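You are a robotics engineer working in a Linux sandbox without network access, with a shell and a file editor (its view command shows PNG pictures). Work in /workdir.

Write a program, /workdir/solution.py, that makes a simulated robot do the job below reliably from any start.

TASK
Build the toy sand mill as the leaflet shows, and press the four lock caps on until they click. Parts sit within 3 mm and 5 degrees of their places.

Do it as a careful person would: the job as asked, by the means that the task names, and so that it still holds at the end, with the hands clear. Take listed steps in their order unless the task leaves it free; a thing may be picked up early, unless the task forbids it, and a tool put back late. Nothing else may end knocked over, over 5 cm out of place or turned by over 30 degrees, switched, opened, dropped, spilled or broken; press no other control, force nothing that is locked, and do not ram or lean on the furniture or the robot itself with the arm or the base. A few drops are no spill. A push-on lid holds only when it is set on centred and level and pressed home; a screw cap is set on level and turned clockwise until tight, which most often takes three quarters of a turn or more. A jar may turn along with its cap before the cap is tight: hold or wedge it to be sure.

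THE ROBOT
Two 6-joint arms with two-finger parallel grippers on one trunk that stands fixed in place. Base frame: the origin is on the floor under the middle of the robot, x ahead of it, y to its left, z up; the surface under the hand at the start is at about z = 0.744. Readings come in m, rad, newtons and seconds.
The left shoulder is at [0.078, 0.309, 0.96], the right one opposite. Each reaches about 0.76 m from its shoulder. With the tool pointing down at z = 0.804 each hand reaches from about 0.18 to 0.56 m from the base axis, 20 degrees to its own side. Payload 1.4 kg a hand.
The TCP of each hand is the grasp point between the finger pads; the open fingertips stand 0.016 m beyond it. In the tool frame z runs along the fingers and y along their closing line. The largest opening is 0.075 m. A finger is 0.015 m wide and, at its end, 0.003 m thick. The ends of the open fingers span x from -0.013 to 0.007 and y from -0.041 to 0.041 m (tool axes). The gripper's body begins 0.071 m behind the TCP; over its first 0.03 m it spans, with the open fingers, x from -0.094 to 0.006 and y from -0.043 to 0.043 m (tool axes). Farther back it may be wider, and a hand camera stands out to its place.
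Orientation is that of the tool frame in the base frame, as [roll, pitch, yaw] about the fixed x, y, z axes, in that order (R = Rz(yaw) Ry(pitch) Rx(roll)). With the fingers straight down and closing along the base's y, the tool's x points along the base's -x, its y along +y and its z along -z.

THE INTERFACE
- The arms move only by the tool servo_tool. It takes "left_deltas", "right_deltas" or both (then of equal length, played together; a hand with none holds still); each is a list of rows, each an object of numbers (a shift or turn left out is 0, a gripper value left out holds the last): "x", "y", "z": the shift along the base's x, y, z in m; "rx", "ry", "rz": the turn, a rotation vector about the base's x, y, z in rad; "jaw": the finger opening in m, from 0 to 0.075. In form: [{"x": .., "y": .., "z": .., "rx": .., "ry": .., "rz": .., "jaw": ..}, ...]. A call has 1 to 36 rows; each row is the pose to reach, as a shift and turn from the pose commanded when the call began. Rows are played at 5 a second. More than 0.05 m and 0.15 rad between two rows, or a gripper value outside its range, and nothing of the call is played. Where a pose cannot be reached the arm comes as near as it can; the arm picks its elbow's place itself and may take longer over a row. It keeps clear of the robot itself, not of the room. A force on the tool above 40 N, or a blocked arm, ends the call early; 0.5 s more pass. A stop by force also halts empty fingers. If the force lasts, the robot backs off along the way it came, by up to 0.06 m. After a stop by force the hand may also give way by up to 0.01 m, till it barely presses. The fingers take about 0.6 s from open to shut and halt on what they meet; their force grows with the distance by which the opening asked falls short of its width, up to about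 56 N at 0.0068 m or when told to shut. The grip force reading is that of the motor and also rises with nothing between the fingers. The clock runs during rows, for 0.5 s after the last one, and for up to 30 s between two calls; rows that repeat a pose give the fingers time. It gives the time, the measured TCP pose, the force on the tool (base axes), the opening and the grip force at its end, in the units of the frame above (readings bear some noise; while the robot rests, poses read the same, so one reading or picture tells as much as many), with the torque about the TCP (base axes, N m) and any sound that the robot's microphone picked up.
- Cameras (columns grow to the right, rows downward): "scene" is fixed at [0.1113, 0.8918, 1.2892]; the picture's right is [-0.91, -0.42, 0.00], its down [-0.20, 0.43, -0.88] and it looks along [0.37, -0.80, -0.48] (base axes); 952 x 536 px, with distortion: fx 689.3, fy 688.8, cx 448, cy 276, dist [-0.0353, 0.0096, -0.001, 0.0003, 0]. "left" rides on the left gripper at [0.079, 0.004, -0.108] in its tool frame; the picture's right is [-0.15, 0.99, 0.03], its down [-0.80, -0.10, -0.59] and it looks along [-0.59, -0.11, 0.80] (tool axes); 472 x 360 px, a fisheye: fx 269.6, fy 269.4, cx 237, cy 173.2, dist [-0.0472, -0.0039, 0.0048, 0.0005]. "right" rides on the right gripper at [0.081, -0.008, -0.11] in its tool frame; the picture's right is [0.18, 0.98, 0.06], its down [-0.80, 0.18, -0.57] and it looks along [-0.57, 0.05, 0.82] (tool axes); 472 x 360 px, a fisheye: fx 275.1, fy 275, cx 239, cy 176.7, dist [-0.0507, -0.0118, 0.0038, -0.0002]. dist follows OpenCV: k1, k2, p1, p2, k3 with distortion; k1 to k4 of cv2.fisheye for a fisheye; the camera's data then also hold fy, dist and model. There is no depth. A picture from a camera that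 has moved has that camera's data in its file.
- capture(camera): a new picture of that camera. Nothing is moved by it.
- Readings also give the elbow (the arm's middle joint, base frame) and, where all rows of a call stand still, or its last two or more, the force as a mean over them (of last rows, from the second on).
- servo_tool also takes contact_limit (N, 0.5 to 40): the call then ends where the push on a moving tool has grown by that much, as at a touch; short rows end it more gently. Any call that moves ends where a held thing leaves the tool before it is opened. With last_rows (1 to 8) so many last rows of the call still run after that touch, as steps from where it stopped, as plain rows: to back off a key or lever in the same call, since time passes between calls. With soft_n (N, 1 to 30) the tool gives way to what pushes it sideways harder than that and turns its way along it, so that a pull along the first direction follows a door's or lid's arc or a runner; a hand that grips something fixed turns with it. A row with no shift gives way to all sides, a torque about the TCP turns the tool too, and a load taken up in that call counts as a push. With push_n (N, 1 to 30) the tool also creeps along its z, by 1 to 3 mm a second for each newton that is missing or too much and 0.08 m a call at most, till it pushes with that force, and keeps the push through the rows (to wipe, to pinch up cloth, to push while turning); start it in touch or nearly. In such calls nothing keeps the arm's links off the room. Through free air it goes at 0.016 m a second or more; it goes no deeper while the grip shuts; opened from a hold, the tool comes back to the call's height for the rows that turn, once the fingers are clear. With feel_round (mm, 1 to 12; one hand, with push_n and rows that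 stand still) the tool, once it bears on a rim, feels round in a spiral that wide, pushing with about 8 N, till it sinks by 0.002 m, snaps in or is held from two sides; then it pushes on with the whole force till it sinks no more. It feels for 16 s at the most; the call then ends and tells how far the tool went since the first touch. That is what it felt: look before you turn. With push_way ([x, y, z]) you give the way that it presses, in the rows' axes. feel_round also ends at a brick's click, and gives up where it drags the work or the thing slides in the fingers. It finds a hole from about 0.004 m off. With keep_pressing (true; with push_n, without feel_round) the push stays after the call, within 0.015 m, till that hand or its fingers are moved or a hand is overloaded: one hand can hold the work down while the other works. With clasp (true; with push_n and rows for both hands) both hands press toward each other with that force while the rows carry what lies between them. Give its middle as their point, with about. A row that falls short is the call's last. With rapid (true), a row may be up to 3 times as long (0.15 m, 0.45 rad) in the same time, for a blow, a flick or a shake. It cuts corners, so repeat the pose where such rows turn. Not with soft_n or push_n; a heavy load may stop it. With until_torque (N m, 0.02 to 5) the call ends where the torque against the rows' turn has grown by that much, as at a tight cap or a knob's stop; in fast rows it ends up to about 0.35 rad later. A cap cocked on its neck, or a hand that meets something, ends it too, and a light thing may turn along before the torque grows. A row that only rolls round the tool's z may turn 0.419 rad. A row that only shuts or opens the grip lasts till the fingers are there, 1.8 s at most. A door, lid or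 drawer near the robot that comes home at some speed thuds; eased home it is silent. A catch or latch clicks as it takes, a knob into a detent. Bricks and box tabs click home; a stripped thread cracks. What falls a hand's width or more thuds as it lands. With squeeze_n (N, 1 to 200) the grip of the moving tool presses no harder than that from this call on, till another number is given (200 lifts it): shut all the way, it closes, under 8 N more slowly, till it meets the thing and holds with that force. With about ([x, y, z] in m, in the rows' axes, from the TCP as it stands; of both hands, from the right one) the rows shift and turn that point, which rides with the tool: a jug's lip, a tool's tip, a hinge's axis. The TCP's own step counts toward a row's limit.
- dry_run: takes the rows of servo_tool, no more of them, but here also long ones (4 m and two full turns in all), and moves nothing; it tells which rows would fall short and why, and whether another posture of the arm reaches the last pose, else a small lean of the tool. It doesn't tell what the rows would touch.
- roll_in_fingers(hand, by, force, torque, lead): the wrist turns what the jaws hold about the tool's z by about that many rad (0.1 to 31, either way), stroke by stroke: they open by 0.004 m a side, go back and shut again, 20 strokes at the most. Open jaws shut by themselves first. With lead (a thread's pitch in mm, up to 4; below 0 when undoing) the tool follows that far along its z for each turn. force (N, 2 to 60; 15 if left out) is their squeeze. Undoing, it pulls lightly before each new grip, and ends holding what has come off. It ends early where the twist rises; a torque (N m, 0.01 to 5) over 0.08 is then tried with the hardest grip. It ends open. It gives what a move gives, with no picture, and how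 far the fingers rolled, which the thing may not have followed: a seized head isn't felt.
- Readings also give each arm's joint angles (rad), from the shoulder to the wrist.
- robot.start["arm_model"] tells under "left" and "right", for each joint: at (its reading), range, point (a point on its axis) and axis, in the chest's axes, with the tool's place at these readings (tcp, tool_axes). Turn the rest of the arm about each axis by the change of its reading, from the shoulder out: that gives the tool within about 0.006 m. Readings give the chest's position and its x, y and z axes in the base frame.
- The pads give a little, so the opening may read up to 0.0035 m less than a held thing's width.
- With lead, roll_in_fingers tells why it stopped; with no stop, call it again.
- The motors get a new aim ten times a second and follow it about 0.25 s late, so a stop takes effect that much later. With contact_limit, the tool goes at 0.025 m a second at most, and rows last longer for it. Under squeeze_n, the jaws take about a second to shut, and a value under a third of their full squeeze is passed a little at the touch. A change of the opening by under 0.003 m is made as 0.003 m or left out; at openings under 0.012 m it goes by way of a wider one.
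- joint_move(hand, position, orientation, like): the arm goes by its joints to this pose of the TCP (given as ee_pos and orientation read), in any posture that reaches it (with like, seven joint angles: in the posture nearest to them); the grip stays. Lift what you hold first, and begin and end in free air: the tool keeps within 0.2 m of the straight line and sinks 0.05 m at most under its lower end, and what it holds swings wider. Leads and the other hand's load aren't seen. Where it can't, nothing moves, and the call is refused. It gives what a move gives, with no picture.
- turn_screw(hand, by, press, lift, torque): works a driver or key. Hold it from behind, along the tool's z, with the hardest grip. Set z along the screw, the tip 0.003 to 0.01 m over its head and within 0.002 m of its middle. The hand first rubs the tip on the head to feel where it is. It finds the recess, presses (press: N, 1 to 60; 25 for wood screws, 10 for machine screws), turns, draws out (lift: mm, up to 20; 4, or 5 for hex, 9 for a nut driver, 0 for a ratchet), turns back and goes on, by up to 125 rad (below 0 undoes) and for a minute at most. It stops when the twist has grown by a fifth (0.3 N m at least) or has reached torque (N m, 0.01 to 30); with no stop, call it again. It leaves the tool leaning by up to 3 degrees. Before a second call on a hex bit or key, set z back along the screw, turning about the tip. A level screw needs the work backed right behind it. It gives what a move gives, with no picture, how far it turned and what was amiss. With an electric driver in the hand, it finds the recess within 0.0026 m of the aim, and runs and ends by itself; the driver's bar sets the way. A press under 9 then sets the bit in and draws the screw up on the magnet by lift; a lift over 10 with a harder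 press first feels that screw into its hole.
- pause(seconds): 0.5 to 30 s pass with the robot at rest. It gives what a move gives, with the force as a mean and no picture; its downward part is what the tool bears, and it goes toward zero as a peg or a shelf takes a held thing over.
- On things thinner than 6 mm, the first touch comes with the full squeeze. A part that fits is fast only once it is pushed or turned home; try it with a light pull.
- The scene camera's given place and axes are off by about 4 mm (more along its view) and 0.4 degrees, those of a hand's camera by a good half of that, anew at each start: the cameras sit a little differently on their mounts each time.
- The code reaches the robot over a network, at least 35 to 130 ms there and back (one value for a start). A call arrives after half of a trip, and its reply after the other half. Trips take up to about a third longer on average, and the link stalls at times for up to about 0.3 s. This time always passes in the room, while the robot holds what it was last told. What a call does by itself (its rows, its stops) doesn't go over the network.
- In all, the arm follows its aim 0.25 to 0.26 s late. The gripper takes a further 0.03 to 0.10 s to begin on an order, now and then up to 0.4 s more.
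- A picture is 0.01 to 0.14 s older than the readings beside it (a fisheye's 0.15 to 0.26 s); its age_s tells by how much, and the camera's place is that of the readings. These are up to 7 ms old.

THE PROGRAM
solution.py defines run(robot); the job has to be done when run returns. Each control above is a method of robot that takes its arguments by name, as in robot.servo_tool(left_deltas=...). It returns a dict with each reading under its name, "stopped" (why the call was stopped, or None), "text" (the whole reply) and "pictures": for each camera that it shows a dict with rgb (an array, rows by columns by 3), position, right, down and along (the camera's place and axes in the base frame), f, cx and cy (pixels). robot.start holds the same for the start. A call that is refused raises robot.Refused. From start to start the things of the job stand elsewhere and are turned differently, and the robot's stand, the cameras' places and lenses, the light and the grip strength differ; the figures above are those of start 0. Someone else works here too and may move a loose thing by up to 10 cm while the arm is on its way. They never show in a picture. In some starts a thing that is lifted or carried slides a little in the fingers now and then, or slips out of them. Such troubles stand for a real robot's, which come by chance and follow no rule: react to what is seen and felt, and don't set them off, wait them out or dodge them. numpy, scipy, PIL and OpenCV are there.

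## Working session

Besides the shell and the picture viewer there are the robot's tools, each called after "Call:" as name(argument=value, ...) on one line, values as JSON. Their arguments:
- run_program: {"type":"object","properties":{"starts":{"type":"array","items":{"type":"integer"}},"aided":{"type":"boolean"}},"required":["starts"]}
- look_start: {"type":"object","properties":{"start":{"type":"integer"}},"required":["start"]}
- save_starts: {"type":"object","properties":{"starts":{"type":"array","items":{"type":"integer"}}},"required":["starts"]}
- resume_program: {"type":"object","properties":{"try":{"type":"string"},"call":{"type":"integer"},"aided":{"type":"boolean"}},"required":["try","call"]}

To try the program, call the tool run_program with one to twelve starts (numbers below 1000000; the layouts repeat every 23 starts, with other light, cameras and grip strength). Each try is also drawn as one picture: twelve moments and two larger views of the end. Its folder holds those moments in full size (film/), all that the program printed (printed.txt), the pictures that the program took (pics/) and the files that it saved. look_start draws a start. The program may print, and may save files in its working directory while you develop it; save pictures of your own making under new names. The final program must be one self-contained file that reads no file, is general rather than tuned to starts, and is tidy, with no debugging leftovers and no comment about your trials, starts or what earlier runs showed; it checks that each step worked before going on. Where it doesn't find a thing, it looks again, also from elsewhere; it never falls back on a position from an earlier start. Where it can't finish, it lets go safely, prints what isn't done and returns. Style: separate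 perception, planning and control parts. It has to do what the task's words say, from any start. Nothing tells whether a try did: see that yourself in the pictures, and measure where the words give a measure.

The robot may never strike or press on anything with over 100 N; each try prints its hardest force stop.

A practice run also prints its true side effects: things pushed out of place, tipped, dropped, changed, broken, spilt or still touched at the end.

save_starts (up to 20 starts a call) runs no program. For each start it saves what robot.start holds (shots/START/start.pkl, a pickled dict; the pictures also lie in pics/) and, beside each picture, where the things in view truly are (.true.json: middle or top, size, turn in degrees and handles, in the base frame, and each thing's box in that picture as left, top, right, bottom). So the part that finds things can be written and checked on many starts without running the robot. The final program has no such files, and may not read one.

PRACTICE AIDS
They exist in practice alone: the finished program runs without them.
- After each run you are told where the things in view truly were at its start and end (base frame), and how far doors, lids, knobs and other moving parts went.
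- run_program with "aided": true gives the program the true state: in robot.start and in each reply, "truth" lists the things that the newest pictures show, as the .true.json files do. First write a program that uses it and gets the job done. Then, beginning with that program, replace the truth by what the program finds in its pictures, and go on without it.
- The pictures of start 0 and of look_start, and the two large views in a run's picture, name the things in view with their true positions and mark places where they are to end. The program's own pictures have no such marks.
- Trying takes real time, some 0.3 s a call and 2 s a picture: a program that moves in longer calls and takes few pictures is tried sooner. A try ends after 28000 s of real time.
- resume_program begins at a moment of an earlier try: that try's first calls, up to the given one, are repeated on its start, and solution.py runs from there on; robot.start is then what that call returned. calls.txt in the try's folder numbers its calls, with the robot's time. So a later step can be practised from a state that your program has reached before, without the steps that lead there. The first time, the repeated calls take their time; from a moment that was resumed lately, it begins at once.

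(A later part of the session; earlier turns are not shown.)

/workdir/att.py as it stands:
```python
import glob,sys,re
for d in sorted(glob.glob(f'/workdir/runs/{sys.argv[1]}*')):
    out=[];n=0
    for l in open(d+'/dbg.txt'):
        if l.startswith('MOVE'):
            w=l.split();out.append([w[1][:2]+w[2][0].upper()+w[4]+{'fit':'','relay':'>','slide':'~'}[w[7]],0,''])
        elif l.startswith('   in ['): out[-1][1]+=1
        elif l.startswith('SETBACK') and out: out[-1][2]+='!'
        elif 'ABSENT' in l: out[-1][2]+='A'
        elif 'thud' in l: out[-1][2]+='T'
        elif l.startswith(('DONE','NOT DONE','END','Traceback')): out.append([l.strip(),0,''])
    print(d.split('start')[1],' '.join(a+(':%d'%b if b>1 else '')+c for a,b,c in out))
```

```bash
cd /workdir; cat src/f_control.py src/h_run.py src/x_log.py src/x_dbg.py src/x_run.py
```

```text
# ======================================================================================
# Control: moving soft, sticky arms
# ======================================================================================

class Setback(Exception):
    """Something didn't go as planned."""


class Arm:
    """Moves one arm. Each joint's command leads it by the lag that its friction causes, which is learnt."""

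    STIFFNESS = np.array([80.0, 80.0, 80.0, 10.0, 10.0, 10.0])
    LAG_PER_TORQUE = np.array([0, 2.1, 2.1, 5, 5, 0]) * 0.001
    SCATTER = np.array([2, 2.4, 3.2, 3.1, 3.1, 2.7]) * 0.001

    def __init__(self, rig, hand):
        self.rig, self.hand, self.model = rig, hand, rig.world.arms[hand]
        self.kin, start = self.model.kin, rig.robot.start
        self.commanded, self.joints = read_pose(start, hand), self.kin.joints(start)
        self.friction, self.bias, self.lessons = np.array([8, 6, 8, 13, 14, 14]) * 0.001, np.zeros(6), np.zeros(6)
        self.way, self.stuck, self.gripping = np.zeros(6), np.zeros(6), False
        self.read(start)

    def read(self, reply):
        joints = self.kin.joints(reply)
        travel = joints - self.joints
        self.way = np.clip(self.way + np.sign(travel) * np.maximum(np.abs(travel) - 0.001, 0) / 0.002, -1, 1)
        self.joints, self.gap = joints, reply[self.hand + "_finger_gap"]
        self.force = np.array(reply.get(self.hand + "_mean force") or reply[self.hand + "_force"])
        return Posture(joints, self.way, self.gap, self.gripping)

    @property
    def tool(self):
        return self.model.tool(self.joints, self.way).T

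    def lead(self, q, way):
        return self.bias + way * (self.friction + self.LAG_PER_TORQUE * np.abs(self.model.weight_torques(q)))

    def play(self, aims, jaw=None, **options):
        """Command these joint angles in turn."""
        poses, last = [self.commanded], self.kin.inverse(self.commanded)
        for aim in np.clip(aims, self.kin.LOW, self.kin.HIGH):
            step = difference(self.kin.forward(aim), poses[-1])
            count = int(max(np.linalg.norm(step[:3]) / 0.044, np.linalg.norm(step[3:]) / 0.135)) + 1
            poses += [self.kin.forward(q) for q in np.linspace(last, aim, count + 1)[1:]]
            last = aim
        for first in range(1, len(poses), 36):
            batch = poses[first:first + 36]
            rows = [dict(zip(("x", "y", "z", "rx", "ry", "rz"), difference(T, self.commanded).tolist())) for T in batch]
            if jaw is not None and not self.gripping:
                rows = [dict(row, jaw=float(min(jaw, WIDEST))) for row in rows]
            reply = self.rig.robot.servo_tool(**{self.hand + "_deltas": rows}, **options)
            clicked = self.rig.read(reply)
            self.commanded = read_pose(reply, self.hand) if reply["stopped"] else batch[-1]
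            if reply["stopped"] and not clicked:
                raise Setback(reply["stopped"])

    def follow(self, path, jaw=None, free=True):
        """Take the joints along these angles. A move through free air teaches the friction."""
        aims, way, turned_at, last = [], np.zeros(6), self.joints, self.joints
        for q in path:
            new_way = np.where(np.abs(q - last) > 1e-5, np.sign(q - last), way)
            turned_at, way = np.where(new_way != way, last, turned_at), new_way
            aims += [last + 0.8 * self.lead(last, way)] * (not aims) + [q + self.lead(q, way)]
            last = q
        begin = self.joints
        self.play(aims[:-1] + [aims[-1] + self.stuck * (self.stuck * way > 0)] * 2, jaw)
        still = free * (np.abs(last - begin) > 0.001) * (np.abs(self.joints - begin) < 0.4 * np.abs(last - begin))
        self.stuck = still * way * np.clip(self.stuck * way + 0.6 * self.SCATTER, 0.6 * self.SCATTER, 0.008)
        taught = free * (np.abs(last - turned_at) > 0.012)
        self.lessons += taught
        lesson = taught * np.clip(last - self.joints, -0.01, 0.01) * np.maximum(1 / (self.lessons + 3), 0.1)
        self.bias, self.friction = self.bias + lesson, self.friction + 0.7 * lesson * way

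    def travel_to(self, q, jaw=None):
        """Go to these joint angles over everything, and ease in at the end."""
        path = [self.joints] + route(self.rig.world, self.hand, q, max(self.gap, jaw or 0))
        first = [path[0] + share * (path[1] - path[0]) for share in (0.15, 0.45)] * (len(path) > 2)
        self.follow(first + path[1:-1] + [q + share * (path[-2] - q) for share in (0.45, 0.15, 0)], jaw)

    def travel(self, T, jaw=None):
        self.travel_to(self.model.joints_for(T), jaw)

    def bearing(self, q, force, focus):
        """How far the commands have to lead the joints for a point on the tool to press down with this force."""
        return -force * self.kin.jacobian(self.model.corrected(q, self.way)[0], focus)[2] / self.STIFFNESS

    def yielding(self, focus):
        """How far a point on the tool gives way for each newton that pushes it up."""
        return -self.kin.jacobian(self.joints, focus)[:3] @ self.bearing(self.joints, 1.0, focus)

    def glide(self, T, pace=0.008, free=True, force=0.0):
        """Go straight and slowly to a near pose; with a force, the fingertips press down on the way."""
        start, step = self.tool, difference(T, self.tool)
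        count = int(max(np.linalg.norm(step[:3]) / pace, np.linalg.norm(step[3:]) / 0.04)) + 2
        path = [self.model.joints_for(moved(start, step * share)) for share in np.linspace(0, 1, count + 1)]
        end = self.model.joints_for(T, np.sign(path[-1] - path[-2]))
        blend = np.linspace(self.joints - path[0], end - path[-1], count + 1)
        self.follow([q + self.bearing(q, force, TIP_LENGTH * MM * EZ) for q in (path + blend)[1:]], free=free)

    def miss(self, T, focus):
        """Shift of a point on the tool, and turn, that are still needed to reach a pose."""
        return difference(T @ pose(focus), self.tool @ pose(focus))

    def nudge(self, T, focus, weights, free=True):
        """A small, exact move. Every joint that moves adds scatter, so only the joints that pay are used."""
        error, best = self.miss(T, focus), (np.inf, None)
        J = self.kin.jacobian(self.joints, focus) * weights[:, None]
        noise = (J ** 2).sum(0) * self.SCATTER ** 2
        for used in map(np.array, itertools.product((0, 1), repeat=6)):
            solve = np.linalg.solve((J * used).T @ (J * used) + 1e-5 * np.eye(6), (J * used).T)
            rest = J @ solve @ (error * weights) - error * weights
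            if used.any():
                best = min(best, (rest @ rest + noise @ used, solve), key=lambda b: b[0])
        start, q = self.kin.forward(self.joints) @ pose(focus), self.joints
        for _ in range(3):
            q = q + best[1] @ (difference(moved(start, error), self.kin.forward(q) @ pose(focus)) * weights)
        if self.kin.slack(q) < 0.03 or np.abs(q - self.joints).max() > 0.3:
            q = self.model.joints_for(T)
        self.follow(np.linspace(self.joints, q, int(np.linalg.norm(error[:3]) / 0.004) + 3)[1:], free=free)

    def settle(self, T, focus, weights, tolerance, free=True):
        """Nudge until the weighted miss is within the tolerance."""
        for _ in range(4):
            if np.linalg.norm(self.miss(T, focus) * weights) < tolerance:
                break
            self.nudge(T, focus, weights, free)
            dbg("     settle", self.miss(T, focus) * 1000)  # dev

    def press(self, force, focus, sink):
        """Press down through a point on the tool, and ease off. The force is plumb once that has sunk this far."""
        q = self.kin.inverse(shifted(self.kin.forward(self.joints), -sink * EZ))
        twists = np.outer([0.25, 0.5, 0.75, 1, 1, 1, 1, 0.6, 0.3, 0.1], self.bearing(q, force, focus))
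        self.play([q + twist + self.lead(q, 0.7 * np.tanh(twist / 0.01)) for twist in twists])

    def grip(self):
        self.play([self.joints + self.bias] * 5, 0.0)
        self.gripping = True

    def open(self, opening):
        self.gripping = False
        self.play([self.joints + self.bias] * 3, opening)


class Rig:
    """The robot's arms and cameras, tied to the world model."""

    def __init__(self, robot):
        self.robot, self.world, self.clicks = robot, World(robot.start), 0
        self.arms = {hand: Arm(self, hand) for hand in HANDS}
        self.read(robot.start)
        self.first_pictures = [Picture(hand, robot.start["pictures"][hand], self.world.postures) for hand in HANDS]

    def read(self, reply):
        """Take in a reply. Tells whether something clicked home."""
        self.world.advance({hand: arm.read(reply) for hand, arm in self.arms.items()})
        clicked = any(sound in str(reply.get("heard")) for sound in ("click", "snap"))
        self.clicks += clicked
        return clicked

    def snap(self, camera):
        return Picture(camera, self.robot.capture(camera=camera)["pictures"][camera], self.world.postures)


def run(robot):
    builder = Builder(robot)
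    builder.build()
    builder.finish()

import pickle, time, os, sys, threading, faulthandler
class Logged:
    """Development wrapper that records each call and kills a run that hangs."""
    LIMIT = 3000
    def __init__(self, robot):
        self.r = robot; self.start = robot.start; self.Refused = robot.Refused
        self.f = open('log.pkl', 'wb'); self.n = 0; self.t0 = self.last = time.time()
        self.put('start', {}, robot.start)
        threading.Thread(target=self.dog, daemon=True).start()
    def dog(self):
        while time.time() - self.last < 300 and time.time() - self.t0 < self.LIMIT + 120: time.sleep(2)
        print('WATCHDOG', flush=True); faulthandler.dump_traceback(open('hang.txt', 'w')); os._exit(3)
    def put(self, name, kw, out):
        o = dict(out); o['pictures'] = {c: dict(p, rgb=cv2.imencode('.png', p['rgb'])[1]) for c, p in (out.get('pictures') or {}).items()}
        pickle.dump((name, kw, o), self.f); self.f.flush(); self.n += 1
    def __getattr__(self, name):
        fn = getattr(self.r, name)
        def call(**kw):
            if time.time() - self.t0 > self.LIMIT: raise SystemError('time limit of the dev run')
            t = time.time(); out = fn(**kw); out['wall'] = time.time() - t; self.last = time.time()
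            self.put(name, kw, out); self.out = out
            odd = [l for l in out['text'].split('\n') if not l.startswith(('left_', 'right_', 'chest ', 'time:', 'left joints allow', 'right joints allow', 'taken'))]
            if odd and name != 'capture' and 'DBG' in globals(): dbg('      !!', self.n - 1, odd)
            return out
        return call

np.set_printoptions(precision=1, suppress=True, linewidth=200)
def dbg(*a): print(*a, flush=True, file=DBG)
def dbg_picture(rig, pic, watched):
    w = rig.world; now = w.postures; w.postures = pic.postures; cam, th = w.view(pic); w.postures = now
    B = [(kd, inverse(pic.camera) @ cam @ T if kd in KIT else T, s) for kd, T, s in w.bodies(th)]
    ol = Outline(pic, B, range(len(B))); k = 2; im = cv2.resize(pic.rgb, None, fx=k, fy=k, interpolation=cv2.INTER_CUBIC)
    for p in ol.pixel: cv2.circle(im, tuple(((p + .5) * k * 16 - 8).astype(int).tolist()), 12, (0, 255, 255), -1, cv2.LINE_AA, 4)
    rig.npic = getattr(rig, 'npic', 0) + 1; os.makedirs('o', exist_ok=True)
    if pic.name == 'scene' and watched:
        im = cv2.getRectSubPix(im, (944, 720), tuple(map(float, 2 * pic.locate(w.where(watched[0])[None, :3, 3])[0])))
    cv2.imwrite('o/%03d.jpg' % rig.npic, im[:, :, ::-1], [1, 85])
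    dbg('      pic', rig.npic, pic.name, ' '.join('%s %d/%.2f' % (p.kind, *pic.matches.get(p, (0, 0))) for p in dict.fromkeys(watched)))
def dbg_move(b, m):
    t = b.world.where(m.part) @ m.hold.T
    dbg('MOVE', m.part.kind, m.hand, 'tilt %.0f' % np.degrees(np.arctan2(-t[2, 0], -t[2, 2])), 'width %.0f' % (m.hold.width * 1000), m.action, 'cost %.1f' % m.cost, b.world.where(m.part)[:3, 3] * 1000, '->', m.goal[:3, 3] * 1000, 'call', b.rig.robot.n - 1, 'wall %.0f cpu %.0f' % (time.time() - b.rig.robot.t0, time.process_time()))
def dbg_truth(b, part):
    th = b.rig.robot.out.get('truth')
    if not th: return
    base = [t for t in th if t['name'] == 'mill base']; c = b.world.where(part)[:3, 3]
    own = sorted((t for t in th if t['name'] == NAMES[part.kind]), key=lambda t: np.linalg.norm(t['centre'][:2] - c[:2]))
    if base and own:
        B = pose(base[0]['centre'][:2] + [base[0]['foot_top_z'][0]], rot(EZ * np.radians(base[0]['yaw']))); t = own[0]
        dbg('   TRUTH', apply(inverse(B), t['centre']) * 1000 / b.world.scale, 'z', (np.array(t['foot_top_z']) - B[2, 3]) * 1000 / b.world.scale, 'yaw', wrap(t['yaw'] - base[0]['yaw'], 180), 'tilt', t['tilt'], 'base', base[0]['centre'], base[0]['yaw'])
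def dbg_checkpoint(b):
    r = b.rig.robot; b.rig.robot = None; os.makedirs('ck', exist_ok=True)
    class P(pickle.Pickler):
        def persistent_id(self, o):
            if isinstance(o, Shape): return 'S' + [k for k, v in SHAPES.items() if v is o][0]
            if isinstance(o, type) and globals().get(o.__name__) is o: return 'C' + o.__name__
    with open('ck/%d.pkl' % (r.n - 1), 'wb') as f: P(f).dump(b)
    b.rig.robot = r
def load_checkpoint(path):
    class U(pickle.Unpickler):
        def persistent_load(self, k): return SHAPES[k[1:]] if k[0] == 'S' else globals()[k[1:]]
    return U(open(path, 'rb')).load()
def run(robot):
    global DBG
    DBG = open('dbg.txt', 'w')
    robot = Logged(robot)
    try:
        if robot.start['time'] > 0:
            path = open('/workdir/resume.txt').read().strip()
            b = load_checkpoint(path); b.rig.robot = robot; robot.n += int(os.path.basename(path)[:-4]); b.rig.read(robot.start)
        else:
            b = Builder(robot)
        b.build(); b.finish()
    except Exception:
        import traceback; dbg(traceback.format_exc()); print('crash')
    dbg('END wall %.0f cpu %.0f' % (time.time() - robot.t0, time.process_time()))
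```

```bash
cd /workdir; cat src/e_plan.py
```

```text
# ======================================================================================
# Planning: where the parts belong
# ======================================================================================

class Seat:
    """A part's place in the mill: its spot over the base (mm), and the points of other seats that carry it."""

    ENTRY = {"short": PIN_HEIGHT, "tall": PIN_HEIGHT, "big": 14.0, "small": 14.0, "deck": PIN_HEIGHT + DECK_SINK,
             "cap": PIN_HEIGHT - DECK_THICKNESS, "hopper": COLLAR_TOP - DECK_THICKNESS,
             "sieve": HOPPER_HEIGHT - LEDGE_HEIGHT}
    # Sideways, in height and in angle. Wheels are seen less well, and sit either home or far off.
    TOLERANCES, WHEEL_TOLERANCES = (0.003, 0.003, 0.07), (0.0045, 0.004, 0.07)

    def __init__(self, kind, spot, anchors):
        self.kind, self.spot, self.anchors, self.part = kind, np.array(spot, float), anchors, None
        self.entry = self.ENTRY.get(kind, 0) * MM

    def nominal(self, world):
        return world.where(world.base) @ pose(self.spot * MM * world.scale)

    def actual(self, world):
        """The pose that fits the carrying parts as they really stand."""
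        T, size = self.nominal(world), MM * world.scale
        if any(seat.part is None for seat, _ in self.anchors):
            return T
        wanted = np.array([(x, y, self.spot[2]) - self.spot for _, (x, y) in self.anchors]) * size
        found = np.array([apply(inverse(T) @ world.where(seat.part), point + (self.spot - seat.spot) * size)
                          for (seat, _), point in zip(self.anchors, wanted)])
        a, b = wanted - wanted.mean(0), found - found.mean(0)
        turn = rot(EZ * math.atan2(np.cross(a, b)[:, 2].sum(), (a * b).sum() + 1e-9))
        return T @ pose(found.mean(0) - turn @ wanted.mean(0), turn)

    def centring(self, world):
        """The shift that takes a part with play in this seat half way back to the mill's middle."""
        return (inverse(self.actual(world)) @ self.nominal(world))[:3, 3] * [0.5, 0.5, 0]

    def offset(self, world, part):
        """How far a part is from this seat: sideways, in height and in angle, leaving out turns that don't matter."""
        T = inverse(self.actual(world)) @ world.where(part)
        axes = [1] if self.kind in WHEELS else [2] if self.kind in ROUND else [0, 1, 2]
        return np.array([np.linalg.norm(T[:2, 3]), abs(T[2, 3]), math.acos(min(np.abs(np.diag(T)[axes]).min(), 1))])

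    def holds(self, world, part):
        return bool(np.all(self.offset(world, part) < (self.WHEEL_TOLERANCES if self.kind in WHEELS else self.TOLERANCES)))

    def fill(self, part):
        self.part, part.built = part, True


def leaflet(base):
    """The seats in the order of the leaflet's steps."""
    ground = Seat("base", (0, 0, 0), [])
    ground.part = base
    seats, below, z = [], {1: ground, -1: ground}, PLATE_HEIGHT
    for frame, wheel in zip(FRAMES, WHEELS):
        below = {j: Seat(frame, (0, j * PIN_Y, z), [(below[j], (i * PIN_X, j * PIN_Y)) for i in (1, -1)]) for j in below}
        axle = Seat(wheel, (0, 0, z + BAR_TOP[frame] + AXLE_RADIUS), [(below[j], (0, j * PIN_Y)) for j in below])
        seats += [below[1], below[-1], axle]
        z += POST_HEIGHT[frame]
    pins = [(below[j], (i * PIN_X, j * PIN_Y)) for i, j in CORNERS]
    deck = Seat("deck", (0, 0, z - DECK_SINK), pins)
    caps = [Seat("cap", (x, y, z + DECK_THICKNESS), [(frame, (x, y))]) for frame, (x, y) in pins]
    hopper = Seat("hopper", (0, 0, z + DECK_THICKNESS + 1.2), [(deck, (0, 0))])
    return seats + [deck] + caps + [hopper, Seat("sieve", hopper.spot + LEDGE_HEIGHT * EZ, [(hopper, (0, 0))])]


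# ======================================================================================
# Planning: room to move
# ======================================================================================

TRAVEL_ROOM = 0.022


class Obstacles:
    """The table, the beam that carries the arms and some parts at given poses, as points."""

    FAR = 0.03
    BEAM = MM * np.array([(x, y, z) for y in range(-BEAM_HALF, BEAM_HALF + 1, 10)
                          for x, z in [(BEAM_FRONT, z) for z in range(BEAM_FOOT, BEAM_TOP, 20)]
                          + [(x, BEAM_TOP) for x in range(BEAM_FRONT, 50, -20)]])

    def __init__(self, world, scene):
        self.world, self.table = world, world.table_height
        self.points = np.vstack([self.BEAM] + [apply(T, part.shape.skin * world.scale) for part, T in scene])
        self.tree = cKDTree(self.points)

    def distance(self, shape, T, scale=1.0):
        near = self.tree.query_ball_point(apply(T, shape.centre * scale), shape.radius * scale + self.FAR)
        local = apply(inverse(T), self.points[near]) / scale
        local = local[((local > shape.low - self.FAR) & (local < shape.high + self.FAR)).all(1)]
        return min(shape.distance(local).min() * scale, self.FAR) if len(local) else self.FAR

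    def height(self, shape, T, scale=1.0):
        return (shape.corners @ T[2, :3]).min() * scale + T[2, 3] - self.table

    def finger_room(self, tool, opening):
        return min(self.distance(SHAPES["finger+"], tool @ pose(EY * opening / 2)),
                   self.distance(SHAPES["finger-"], tool @ pose(-EY * opening / 2)))

    def finger_height(self, tool, opening):
        return min(self.height(SHAPES["finger+"], tool @ pose(EY * opening / 2)),
                   self.height(SHAPES["finger-"], tool @ pose(-EY * opening / 2)))

    def room(self, hand, tool, opening, q=None):
        """The least distance between the arm and the obstacles; its bulky bodies count as 4 mm nearer."""
        arm = self.world.arms[hand]
        read, points, _ = arm.kin.chain(arm.true_joints(tool) if q is None else q)
        elbow, wrist, centre = apply(tool @ inverse(read), points[2:5])
        bodies = [("palm", tool), ("bracket", tool), ("wrist", pose(wrist, turning(EZ, centre - wrist))),
                  ("link", pose(elbow, turning(EZ, wrist - elbow)))]
        bulk = min(min(self.distance(SHAPES[kind], T) - 0.004, self.height(SHAPES[kind], T)) for kind, T in bodies)
        return min(bulk, self.finger_room(tool, opening))


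def joint_line(a, b, step=0.07):
    return list(np.linspace(a, b, int(np.abs((b - a) * [1, 1, 1, 0.7, 0.6, 0.5]).max() / step) + 2)[1:])


def route(world, hand, goal, opening):
    """Joint angles along a way to the goal's joint angles: up, across and down, as low as is safe.
    With a load, the way up slopes toward the goal where there is room."""
    arm, start = world.arms[hand], world.postures[hand].joints
    obstacles = Obstacles(world, [(part, T) for part, T in world.scene() if part.holder != hand])
    load = [(part.shape, part.node.guess().T) for part in world.known() if part.holder == hand]

    def room(q):
        tool = arm.tool(q).T
        rooms = [obstacles.room(hand, tool, opening, q), tool[2, 3] - (0.02 if load else 0.11) - obstacles.table]
        for shape, T in load:
            rooms += [obstacles.distance(shape, tool @ T, world.scale), obstacles.height(shape, tool @ T, world.scale)]
        return min(rooms)

    def rise(q, height):
        way, T = [q], arm.kin.forward(q)
        while T[2, 3] < height - 0.01:
            T = shifted(T, 0.02 * EZ)
            way.append(arm.kin.nearest(T))
        return way

    options = []
    lowest = min(arm.kin.forward(q)[2, 3] for q in (start, goal))
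    for height in np.arange(lowest, max(lowest, obstacles.table + 0.36) + 0.01, 0.04):
        up, down = rise(start, height), rise(goal, height)[::-1]
        across = joint_line(up[-1], down[0])
        options.append((min(room(q) for q in [up[-1]] + across), up, across, down))
        if options[-1][0] > TRAVEL_ROOM:
            break
    _, up, across, down = max(options, key=lambda option: option[0])
    for i, j in itertools.product(range(0, len(up) - 2, 2), range(len(across) - 1, 0, -3)) if load else ():
        slope = joint_line(up[i], across[j])
        if all(room(q) > TRAVEL_ROOM for q in slope[:1] + slope[::-1]):
            return up[1:i + 1] + slope + across[j + 1:] + down[1:]
    return up[1:] + across + down[1:]


def viewpoints(world, spot, distance, parked):
    """Up to two hands with tool poses from which their cameras see a spot from near by and from different sides."""
    obstacles, views = Obstacles(world, world.scene()), []
    for hand, swing, tilt, extra in itertools.product(HANDS, (-0.9, -0.45, 0, 0.45, 0.9), (-0.3, 0, 0.25, 0.5, 0.75),
                                                      (0, 0.05, 0.12, 0.22)):
        arm = world.arms[hand]
        x, y, _ = spot - arm.kin.origin
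        turn = rot(EZ * (math.atan2(y, x) + swing)) @ rot(EY * (math.pi - tilt))
        T = pose(spot - turn @ [-0.03, 0, distance + extra], turn)
        if (T[0, 3] > 0.2 and T[2, 3] > obstacles.table + 0.12 and arm.slack(T) > 0.15
                and obstacles.room(hand, T, WIDEST) > 0.024):
            views.append((6 * extra + abs(tilt - 0.3) + 0.5 * (hand in parked), hand, T, turn @ [-0.4, 0, 0.9]))
    pairs = itertools.combinations(views, 2)
    return [view[1:3] for view in min(pairs, key=lambda p: p[0][0] + p[1][0] + p[0][3] @ p[1][3], default=views)]


# ======================================================================================
# Planning: how to hold a part, and where to take it
# ======================================================================================

PICK_SLACK, RELEASE_SLACK, WIDEST, PAD_GIVE = 0.02, 0.011, 0.075, 0.001
TILTS = np.radians([-45, -37, -30, -22, -12, 0, 10, 20, 30, 38, 45, 50, 55, 60, 64, 68, 72, 76, 80])
Handle = collections.namedtuple("Handle", "point axis is_round width overlap cost skews", defaults=[(0,)])
Move = collections.namedtuple("Move", "cost part hand hold goal action")


class Hold(collections.namedtuple("Hold", "T width cost way seated")):
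    """The tool's pose in a part's frame before and after the fingers shut, and the side that it comes from.
    Without a width, the shut fingers only hook the part."""

    def opening(self, slack):
        return min(self.width + slack, WIDEST) if self.width else 0.0


def handles(kind):
    """Places to grip, in mm. The fingertips go past the point by the overlap."""
    if kind == "base":
        for i, j in CORNERS:
            yield Handle((i * PIN_X, j * PIN_Y, PLATE_HEIGHT + 7), EZ, True, 2 * PIN_RADIUS, 4.5, 0)
    elif kind in FRAMES:
        yield Handle((0, 0, BAR_TOP[kind] - 6), EY, False, 9.5, 11, 0)
        for side in (1, -1):
            yield Handle((side * PIN_X, 0, POST_HEIGHT[kind] - 12), EZ, True, 2 * POST_RADIUS, 7, 2)
            yield Handle((side * PIN_X, 0, POST_HEIGHT[kind] + 7), EZ, True, 2 * PIN_RADIUS, 5.5, 12)
    elif kind in WHEELS:
        yield Handle((0, 0, 0), EY, False, 2 * DRUM_HALF, -5 - DRUM_RADIUS[kind] / 4, 0)
        for side in (1, -1):
            yield Handle((0, side * 38, 0), EY, True, 2 * AXLE_RADIUS, 8, 8, (0, 0.4, -0.4))
    elif kind == "hopper":
        yield Handle((0, 0, SPOUT_HEIGHT / 2), EZ, True, 2 * SPOUT_RADIUS, 4, 3)
        for way in level(unit(circle(1, 24)), 0):
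            yield Handle((HOPPER_RADIUS - 1) * way + HOPPER_HEIGHT * EZ, way, False, HOPPER_WALL, 4.2, 0)
    elif kind == "sieve":
        yield Handle((0, 0, 15), EZ, True, 2 * KNOB_RADIUS, 8.5, 0)
        yield Handle((0, 0, 1), EZ, True, 2 * SIEVE_RADIUS, 8, 3)
    elif kind == "cap":
        yield Handle((0, 0, 8), EZ, True, 2 * CAP_RADIUS, 5.7, 0)
        yield Handle((0, 0, CAP_HEIGHT / 2), EZ, False, CAP_HEIGHT, 6.5, 3)
    else:
        yield Handle((0, 0, COLLAR_TOP - 4), EZ, True, 2 * COLLAR_RADIUS, 8.5, 0)


def tool_turn(line, up, tilt):
    """Tool axes with this closing line, tilted about it from pointing down; and that downward direction."""
    down = unit(line * (up @ line) - up)
    back, cos, sin = skew(line) @ down, math.cos(tilt), math.sin(tilt)
    return np.array([cos * back + sin * down, line, cos * down - sin * back]).T, down


def holds(kind, up, scale):
    """Ways to hold a part with a level closing line; up is given in the part's frame."""
    found = []
    for point, axis, is_round, width, overlap, cost, skews in handles(kind):
        if not is_round:
            lines = [axis, -axis] if abs(axis @ up) < 0.4 else []
        elif abs(axis @ up) > 0.9:
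            lines = [rot(axis * k * math.pi / 12) @ EX for k in range(24)]
        else:
            lines = [unit(np.cross(axis, up)) * side for side in (1, -1)]
        point, way = np.array(point) * scale * MM, EZ if width == HOPPER_WALL else up
        for line, tilt in itertools.product(lines, TILTS):
            R, down = tool_turn(line, way, tilt)
            sink = overlap - 6 * math.cos(tilt) - TIP_HALF * abs(math.sin(tilt))
            tip = overlap * R[:, 2] if overlap < 0 else 6 * R[:, 2] + sink * down
            T = pose((tip - TIP_LENGTH * R[:, 2]) * MM, R)
            hold = Hold(pose(point) @ T, width * MM * scale, cost, way, pose(point) @ T)
            found += [hold._replace(T=pose(point, rot(up * angle)) @ T, cost=cost + 15 * abs(angle)) for angle in skews]
    return found


def hooks(kind, up, away, scale):
    """Ways to lay the flank of the shut fingers over an edge of a low part, with the tips pointing this way."""
    if up[2] > 0.9:
        edges = {"cap": [((CAP_HEIGHT - 4) * EZ + (CAP_RADIUS - 4) * away, 4)],
                 "sieve": [((KNOB_TOP - 1.5) * EZ + (KNOB_RADIUS - 1.5) * away, 1.5)],
                 "deck": [(COLLAR_TOP * EZ - (COLLAR_RADIUS - 2.5) * away, 0)]}.get(kind, [])
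    elif kind in FRAMES:
        edges = [(np.array([x, 0, z]), POST_RADIUS) for x in (PIN_X, -PIN_X) for z in (8, POST_HEIGHT[kind] - 8)]
    else:
        edges = [(CAP_HEIGHT / 2 * EZ, CAP_RADIUS)] * (kind == "cap")
    found = []
    for (centre, radius), tilt, overlap, side in itertools.product(edges, TILTS[TILTS > 0.6], (10, 6, 3), (1, -1)):
        R = tool_turn(unit(np.cross(up, away)), up, tilt)[0]
        T = pose((centre * scale - R @ [2.8 + 0.19 * overlap + radius, 0, TIP_LENGTH - overlap]) * MM,
                 R @ rot(EZ * side * math.pi / 2))
        found.append(Hold(T, 0.0, 15 * tilt + 2 * (10 - overlap), up, T))
    return found


class Planner:
    """Plans moves for one part, held or not, in a scene: a list of parts with their poses."""

    RELAY_COST, DRAG = 2.0, 0.05
    RIGHTING = {"cap": (0, 12, 25), "hopper": (0, 12), "sieve": (40, 60)}

    def __init__(self, world, part, scene):
        self.world, self.part, self.T = world, part, world.where(part)
        self.others = Obstacles(world, [(other, T) for other, T in scene if other is not part])
        self.own = Obstacles(world, [(part, np.eye(4))])
        self.rooms, self.fits = {}, {}
        if part.holder in HANDS:
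            T = inverse(part.node.guess().T)
            hold = Hold(T, world.postures[part.holder].gap + PAD_GIVE, 0.0, EZ, T)
            self.hands, self.options, self.fits[T.tobytes()] = [part.holder], [hold], True
< truncated lines 282-293 >
...    q = arm.true_joints(tools)
        slack = np.minimum(arm.slack(tools), arm.slack(pose(0.025 * weight * EZ) @ tools) + 0.02)
        tilt = np.degrees(np.arctan2(-tools[..., 2, 0], -tools[..., 2, 2]))
        cost = (np.maximum(0.35 - slack, 0) / 0.2) ** 2 + weight * ((tilt - 20) / 22) ** 2 + 0.1 * q[..., 5] ** 2
        cost += 0.5 * q[..., 4] ** 2 + 2 * np.maximum(q[..., 2] - 2.3, 0) + 0.4 * np.maximum(1.3 - q[..., 2], 0)
        cost += (0.2 + weight) * (np.maximum(1.05 - q[..., 2], 0) / 0.3) ** 2 + 5 * np.maximum(0.7 - q[..., 2], 0)
        for T in self.part.mishaps[hand]:
            cost += 1.5 * np.exp(-(np.square(tools - T) / np.square([0.5, 0.5, 0.5, 0.08])).sum((-1, -2)))
        return np.where(slack > 0.06, cost, np.inf)

    def squeeze(self, hand, hold, place, slack):
        """The cost of how narrow it is around the arm with this hold on the part at this pose."""
        if hold.seated.tobytes() not in self.fits:
            fingers = not hold.width or self.own.finger_room(hold.seated, hold.opening(0.005)) > 0.0005
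            self.fits[hold.seated.tobytes()] = fingers and self.own.distance(SHAPES["palm"], hold.seated) > 0.002
        tool, opening = place @ hold.T, hold.opening(slack)
        if not self.fits[hold.seated.tobytes()] or self.others.finger_height(tool, opening) < 0.001:
            return np.inf
        key = (hand, slack, (tool.round(4) + 0.0).tobytes())
        if key not in self.rooms:
            room = np.inf
            for lift in (0.004, 0.022, 0.045):
                if room > 0.002:
                    room = min(room, self.others.room(hand, shifted(tool, lift * EZ), opening))
            self.rooms[key] = room
        room = self.rooms[key]
        return (max(0.01 - room, 0) / 0.004) ** 2 if room > 0.002 else np.inf

    def best_holds(self, hands, options, places, count):
        """Each hand's cheapest holds that work at all places, as (cost, hand, hold, which alternative pose).
        A place is (its alternative poses, finger slack, weight)."""
        tools = [poses[:, None] @ np.reshape([hold.T for hold in options], (-1, 4, 4)) for poses, _, _ in places]
        best = []
        for hand in hands:
            found = []
            bound = sum(self.effort(hand, t, weight) + weight * np.array([hold.cost for hold in options])
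                        for t, (_, _, weight) in zip(tools, places))
            for variant, index in zip(*np.unravel_index(np.argsort(bound, axis=None), bound.shape)):
                cost = bound[variant, index]
                if cost >= (found[-1][0] if len(found) == count else np.inf):
                    break
                for poses, slack, _ in places:
                    if cost < np.inf:
                        cost += self.squeeze(hand, options[index], poses[variant % len(poses)], slack)
                if cost < np.inf:
                    found = sorted(found + [(cost, hand, options[index], variant)], key=lambda f: f[0])[:count]
            best += found
        return sorted(best, key=lambda f: f[0])

    def picks(self, count, options=None, places=()):
        """The best holds where the part is that also work at some further places."""
        options = self.options if options is None else options
        if self.part.holder not in HANDS:
            places = [(self.T[None], PICK_SLACK, 0.3), *places]
        return self.best_holds(self.hands, options, places, count) if places else [(0, self.hands[0], options[0], 0)]

    def endings(self, T):
        """The best holds for fitting the part at this pose."""
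        options = [hold for hold in holds(self.part.kind, EZ, self.world.scale) if hold.cost < 5]
        return self.best_holds(HANDS, options, [(T[None], RELEASE_SLACK, 1.0)], 4)

    def to_seat(self, T, spots, regrip):
        """The first move of the cheapest way to this pose: straight there, or by a new grip on the way."""
        goals, options = T @ symmetries(self.part.kind), [hold for hold in self.options if hold.cost < 5]
        moves = [Move(cost + 99 * regrip, self.part, hand, hold, goals[variant], "fit")
                 for cost, hand, hold, variant in self.picks(1, options, [(goals, RELEASE_SLACK, 1.0)])]
        if not moves or moves[0].cost > self.RELAY_COST + 0.5:
            moves.append(self.relay(self.picks(4), self.endings(T), spots))
        return cheapest(moves)

    def right(self, spots):
        """A move that stands a fallen part up, tips it a step toward that, or lays it where that can be done."""
        kind, up = self.part.kind, self.T[2, :3]
        natural = unit(up * [1, 0, 1]) if kind in WHEELS else EZ
        axis = unit(np.cross(up + 0.01 * EY, natural))
        leans = (95,) if kind == "hopper" and up[2] < -0.5 else self.RIGHTING.get(kind, (0,))
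        moves, usable = [], []
        for index, lean in enumerate(leans):
            rest = self.resting(turning(natural, EZ) @ rot(axis * math.radians(lean)))
            usable = [hold for hold in self.options if self.clears_table(rest @ hold.seated, hold)]
            move = self.relay(self.picks(8, usable), None, spots, rest[:3, :3]) if usable else None
            moves.append(move and move._replace(cost=move.cost + 0.5 * index))
        endings = [(hold.cost, hand, hold, 0) for hold in usable for hand in HANDS
                   if self.clears_table(self.T @ hold.T, hold)]
        return cheapest(moves) or self.relay(self.picks(4), endings, spots, self.T[:3, :3])

    def drag(self):
        """A move that draws a part which is too far for a grip toward the arm."""
        moves = []
        for hand, swing in itertools.product(HANDS, (-0.2, 0, 0.2)):
            away = rot(EZ * swing) @ unit((self.T[:3, 3] - self.world.arms[hand].kin.origin) * [1, 1, 0])
            options = hooks(self.part.kind, self.T[2, :3], away @ self.T[:3, :3], self.world.scale)
            moves.append(self.slide(shifted(self.T, -self.DRAG * away), options, [hand]))
        return cheapest(moves)

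    def slide(self, goal, options, hands):
        if self.others.distance(self.part.shape, goal, self.world.scale) < 0.008:
            return None
        places = [(self.T[None], PICK_SLACK, 0.3), (goal[None], RELEASE_SLACK, 0.3)]
        return cheapest(Move(cost, self.part, hand, hold, goal, "slide")
                        for cost, hand, hold, _ in self.best_holds(hands, options, places, 1))

    def clears_table(self, tool, hold):
        heights = [self.others.height(SHAPES[kind], tool) for kind in ("palm", "bracket")]
        return abs(tool[2, 1]) < 0.35 and min(heights + [self.others.finger_height(tool, hold.width)]) > 0.001

    def relay(self, starts, endings, spots, turn=None):
        """The cheapest move, if any, that takes the part by one of the starts and sets it down, upright or turned
        like this, where one of the endings (None: any hold) can be taken."""
        stands, crowding = self.stands(spots, np.eye(3) if turn is None else turn)
        if not starts or not len(stands) or endings == []:
            return None
        turns = symmetries(self.part.kind)[::3 if self.part.kind in ROUND else 1] if turn is None else [np.eye(4)]
        legs = [(RELEASE_SLACK, [(cost, hand, hold._replace(T=hold.seated)) for cost, hand, hold, _ in starts]),
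                (PICK_SLACK, [(cost, hand, hold._replace(T=T @ hold.T)) for cost, hand, hold, _ in endings or []
                              for T in turns])][:2 if endings else 1]
        costs = [np.array([cost + self.effort(hand, stands @ hold.T, 0.3) for cost, hand, hold in choices])
                 for _, choices in legs]
        bound, best = self.RELAY_COST + crowding + sum(leg.min(0) for leg in costs), None
        for index in np.argsort(bound)[:150]:
            cost, chosen = bound[index], [leg[:, index].argmin() for leg in costs]
            if cost >= (best.cost if best else np.inf):
                break
            for (slack, choices), choice in zip(legs, chosen):
                cost += self.squeeze(*choices[choice][1:], stands[index], slack)
            best = cheapest([best, Move(cost, self.part, *starts[chosen[0]][1:3], stands[index], "relay")])
        return best

    def resting(self, turn):
        """The pose in which the part, turned like this, touches the table with its middle over the origin."""
        shape, scale = self.part.shape, self.world.scale
        x, y, _ = turn @ shape.centre * scale
        return pose([-x, -y, self.world.table_height - (shape.corners @ turn[2]).min() * scale], turn)

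    def stands(self, spots, turn):
        """Poses in which the part could be set on the table, and the cost of their nearness to other things and
        to where the table may end."""
        rest = self.resting(turn)
        radius = np.hypot(*apply(rest, self.part.shape.corners * self.world.scale).T[:2]).max()
        gaps = cKDTree(self.others.points[:, :2]).query(spots[:, :2])[0] - radius
        outside = np.maximum(radius - spots[:, 3], 0)
        usable = (gaps > 0.012) & (outside < 0.05) & (spots[:, 2] > radius + 0.01 * (outside > 0))
        spots, gaps, outside = spots[usable, :2], gaps[usable], outside[usable]
        to_mill = np.linalg.norm(spots - self.world.where(self.world.base)[:2, 3], axis=1)
        crowding = np.maximum(0.045 - gaps, 0) * 20 + np.maximum(0.16 + radius - to_mill, 0) * 10 + to_mill + 150 * outside
        yaws = np.array([pose(turn=rot(EZ * yaw)) @ rest for yaw in np.radians(np.arange(0, 360, 20))])
        stands = np.tile(yaws, (len(spots), 1, 1, 1))
        stands[..., :2, 3] += spots[:, None]
        return stands.reshape(-1, 4, 4), np.repeat(crowding, len(yaws))


def cheapest(moves):
    return min((move for move in moves if move and move.cost < np.inf), key=lambda move: move.cost, default=None)


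class Foreman:
    """Chooses the next move: what has to be done ahead for later steps first, then the leaflet's next step."""

    BASE_SHIFT, BASE_TURN = 0.035, math.radians(22)

    def __init__(self, world, seats, spots):
        self.world, self.seats, self.spots = world, seats, spots
        self.helped, self.base_origin = collections.Counter(), None

    def next_move(self, seat, regrip):
        world, scene = self.world, self.world.scene()
        held = [part for part, _ in scene if part.holder in HANDS]
        if not held:
            move = self.base_move() or self.early_move()
            if move is not None:
                self.helped[move.part] += 1
                return move
        planners = [Planner(world, part, scene) for part in held or self.loose() if part.kind == seat.kind]
        planners = [planner for planner in planners if planner.part.holder is world.base] or planners
        return cheapest(planner.to_seat(seat.actual(world), self.spots, regrip) if held or planner.upright
                        else planner.right(self.spots) for planner in planners)

    def loose(self):
        return [part for part in self.world.known() if not part.built]

    def future(self, base):
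        """The steps to come with the base at this pose: each one's part, goal and the mill as it stands by then."""
        world, loose = self.world, self.loose()
        carry = base @ inverse(world.where(world.base))
        mill = [(part, carry @ T) for part, T in world.scene() if part.built]
        for seat in self.seats:
            part = next((part for part in loose if part.kind == seat.kind), None)
            if seat.part is None and part is not None:
                loose.remove(part)
                yield part, carry @ seat.nominal(world), mill
                mill = mill + [(part, carry @ seat.nominal(world))]

    def base_move(self):
        """Slide the bare base a little if some seat is hard or impossible to reach."""
        world, base = self.world, self.world.base
        if any(part.holder is base for part in world.known()) or self.helped[base] >= 3:
            return None

        def hardest(T):
            return max(min([ending[0] for ending in Planner(world, part, mill).endings(goal)], default=99)
                       for part, goal, mill in self.future(T))

        origin = self.base_origin = world.where(base) if self.base_origin is None else self.base_origin
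        now, planner, moves = hardest(world.where(base)), Planner(world, base, world.scene()), []
        for hand, share, turn in itertools.product(HANDS, (1, 0), (-1, 0, 1)) if now > 5 else ():
            way = unit((world.arms[hand].kin.origin - origin[:3, 3]) * [1, 1, 0])
            goal = moved(origin, np.r_[way * share * self.BASE_SHIFT, EZ * turn * self.BASE_TURN])
            move = planner.slide(goal, planner.options, HANDS)
            moves.append(move and move._replace(cost=hardest(goal) + 0.1 * move.cost))
        return cheapest(move for move in moves if move and move.cost < now - 1)

    def early_move(self):
        """Fetch a part that couldn't be taken when its turn comes."""
        steps = list(self.future(self.world.where(self.world.base)))
        for index, (part, _, mill) in enumerate(steps):
            waiting = [(other, self.world.where(other)) for other, _, _ in steps[index:] if other.kind != part.kind]
            if not Planner(self.world, part, mill + waiting).picks(1):
                move = self.fetch(part, steps, self.spots, 2)
                if move is not None and self.helped[move.part] < 8:
                    return move
        return None

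    def fetch(self, part, steps, spots, depth):
        """Bring a part to a handy place, or else take away something that is in the way of that."""
        world, scene = self.world, self.world.scene()
        goal, mill = next((goal, mill) for other, goal, mill in steps if other is part)
        planner, alone = Planner(world, part, scene), Planner(world, part, steps[0][2])
        if planner.picks(1):
            if not planner.upright:
                return planner.right(spots)
            return Planner(world, part, scene + mill).relay(planner.picks(4), Planner(world, part, mill).endings(goal), spots)
        wish = cheapest(Move(cost, part, hand, hold, alone.T, "relay") for cost, hand, hold, _ in alone.picks(1))
        if wish is None and planner.drag():
            return planner.drag()
        wish = wish or alone.drag()
        if wish is None or not depth:
            return None
        lane = np.linspace(alone.T[:2, 3], world.arms[wish.hand].kin.origin[:2], 30)[:12]
        spots = spots[cKDTree(lane).query(spots[:, :2])[0] > 0.12]
        for other, _, _ in steps:
            obstacle = Obstacles(world, [(other, world.where(other))])
            room = min(min(obstacle.room(wish.hand, shifted(T @ wish.hold.T, 0.004 * EZ), wish.hold.opening(PICK_SLACK)),
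                           obstacle.distance(part.shape, T, world.scale) - 0.006) for T in (alone.T, wish.goal))
            move = self.fetch(other, steps, spots, depth - 1) if other is not part and room <= 0.002 else None
            if move is not None:
                return move
        return None
```

```bash
cd /workdir; sed -n 280,296p src/e_plan.py; python3 att.py 014_start28; grep -n MOVE runs/014_start28/dbg.txt | cut -c1-200
```

```text
            hold = Hold(T, world.postures[part.holder].gap + PAD_GIVE, 0.0, EZ, T)
            self.hands, self.options, self.fits[T.tobytes()] = [part.holder], [hold], True
        else:
            self.hands, self.options = HANDS, holds(part.kind, self.T[2, :3], world.scale)

    @property
    def upright(self):
        return lean_of(self.part.kind, self.T) < 0.4

    def effort(self, hand, tools, weight=1.0):
        """The cost of reaching a stack of tool poses from above. It grows near limits, with odd tilts, near earlier
        mishaps, and as the arm stretches, which makes fine moves unsure."""
        arm = self.world.arms[hand]
        q = arm.true_joints(tools)
        slack = np.minimum(arm.slack(tools), arm.slack(pose(0.025 * weight * EZ) @ tools) + 0.02)
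        tilt = np.degrees(np.arctan2(-tools[..., 2, 0], -tools[..., 2, 2]))
        cost = (np.maximum(0.35 - slack, 0) / 0.2) ** 2 + weight * ((tilt - 20) / 22) ** 2 + 0.1 * q[..., 5] ** 2
28 baL20~ shL20T! shL38 shL50> shL20 biR20>! biR20> biL20 taL20:2 taL30 smR20> smL20:2 deL20 caL20 caL30 caR50! caR53>! caL30! caL32:4 caR38! caR45 hoL30:2 siL38 DONE [] [] END wall 1541 cpu 103
15:MOVE base left tilt 20 width 10 slide cost 1.2 [546.5 115.7 735.8] -> [513.8 128.1 735.8] call 24 wall 101 cpu 33
24:MOVE short left tilt 20 width 10 fit cost 0.1 [435.9 451.6 736. ] -> [482.1 113.7 747.7] call 36 wall 129 cpu 36
39:MOVE short left tilt 38 width 19 fit cost 3.9 [664.8 148.  736.5] -> [481.8 114.  748.1] call 54 wall 157 cpu 40
62:MOVE short left tilt 50 width 19 relay cost 6.5 [410.8 474.9 747.3] -> [470.  400.  736.9] call 78 wall 191 cpu 42
72:MOVE short left tilt 20 width 10 fit cost 0.3 [469.1 401.7 737. ] -> [548.7 137.2 748.6] call 94 wall 217 cpu 44
101:MOVE big right tilt 20 width 33 relay cost 4.4 [ 347.8 -259.6  771.8] -> [350.  130.  772.1] call 122 wall 262 cpu 46
115:MOVE big right tilt 20 width 33 relay cost 4.8 [ 344.4 -344.8  771.3] -> [350.  130.  771.8] call 139 wall 295 cpu 53
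128:MOVE big left tilt 20 width 33 fit cost 1.1 [345.5 122.  772.4] -> [514.8 125.6 790.7] call 156 wall 323 cpu 54
149:MOVE tall left tilt 20 width 19 fit cost 2.8 [553.1 326.1 737.1] -> [481.7 114.6 806.3] call 181 wall 367 cpu 57
176:MOVE tall left tilt 30 width 19 fit cost 3.0 [596.6 320.6 737.4] -> [548.2 136.7 806.3] call 210 wall 411 cpu 59
202:MOVE small right tilt 20 width 33 relay cost 4.6 [ 459.8 -289.1  762.8] -> [350.  130.  763.3] call 237 wall 449 cpu 61
215:MOVE small left tilt 20 width 33 fit cost 1.4 [342.9 122.5 763.5] -> [514.7 126.2 858.3] call 256 wall 481 cpu 62
260:MOVE deck left tilt 20 width 48 fit cost 0.3 [350.2   9.3 738.2] -> [514.9 126.  890.2] call 304 wall 567 cpu 66
285:MOVE cap left tilt 20 width 19 fit cost 0.5 [384.  -96.6 737.9] -> [469.1 151.6 896.8] call 331 wall 615 cpu 69
309:MOVE cap left tilt 30 width 19 fit cost 1.1 [ 361.  -180.8  737.9] -> [534.9 174.3 896.9] call 355 wall 678 cpu 72
334:MOVE cap right tilt 50 width 19 fit cost 3.5 [ 609.5 -163.2  738. ] -> [560.8 100.7 896.7] call 380 wall 731 cpu 75
380:MOVE cap right tilt 53 width 18 relay cost 3.7 [560.5  95.7 946.8] -> [440.  -20.  738.1] call 427 wall 891 cpu 81
391:MOVE cap left tilt 30 width 19 fit cost 1.4 [437.8 -22.5 738.3] -> [577.7 114.2 898.1] call 438 wall 913 cpu 83
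419:MOVE cap left tilt 32 width 19 fit cost 2.2 [578.3 117.8 933.2] -> [568.8 109.8 898.2] call 456 wall 942 cpu 85
638:MOVE cap right tilt 38 width 19 fit cost 2.5 [ 673.9 -154.5  739.2] -> [505.7  83.2 897.8] call 582 wall 1210 cpu 92
649:MOVE cap right tilt 45 width 19 fit cost 2.9 [ 673.9 -154.6  739.2] -> [505.7  83.2 897.8] call 590 wall 1223 cpu 94
707:MOVE hopper left tilt 30 width 2 fit cost 0.5 [354.3 346.8 739.3] -> [522.3 132.6 898.7] call 625 wall 1294 cpu 96
805:MOVE sieve left tilt 38 width 16 fit cost 1.1 [ 497.1 -133.9  739.5] -> [523.  134.1 946.7] call 685 wall 1429 cpu 100
```

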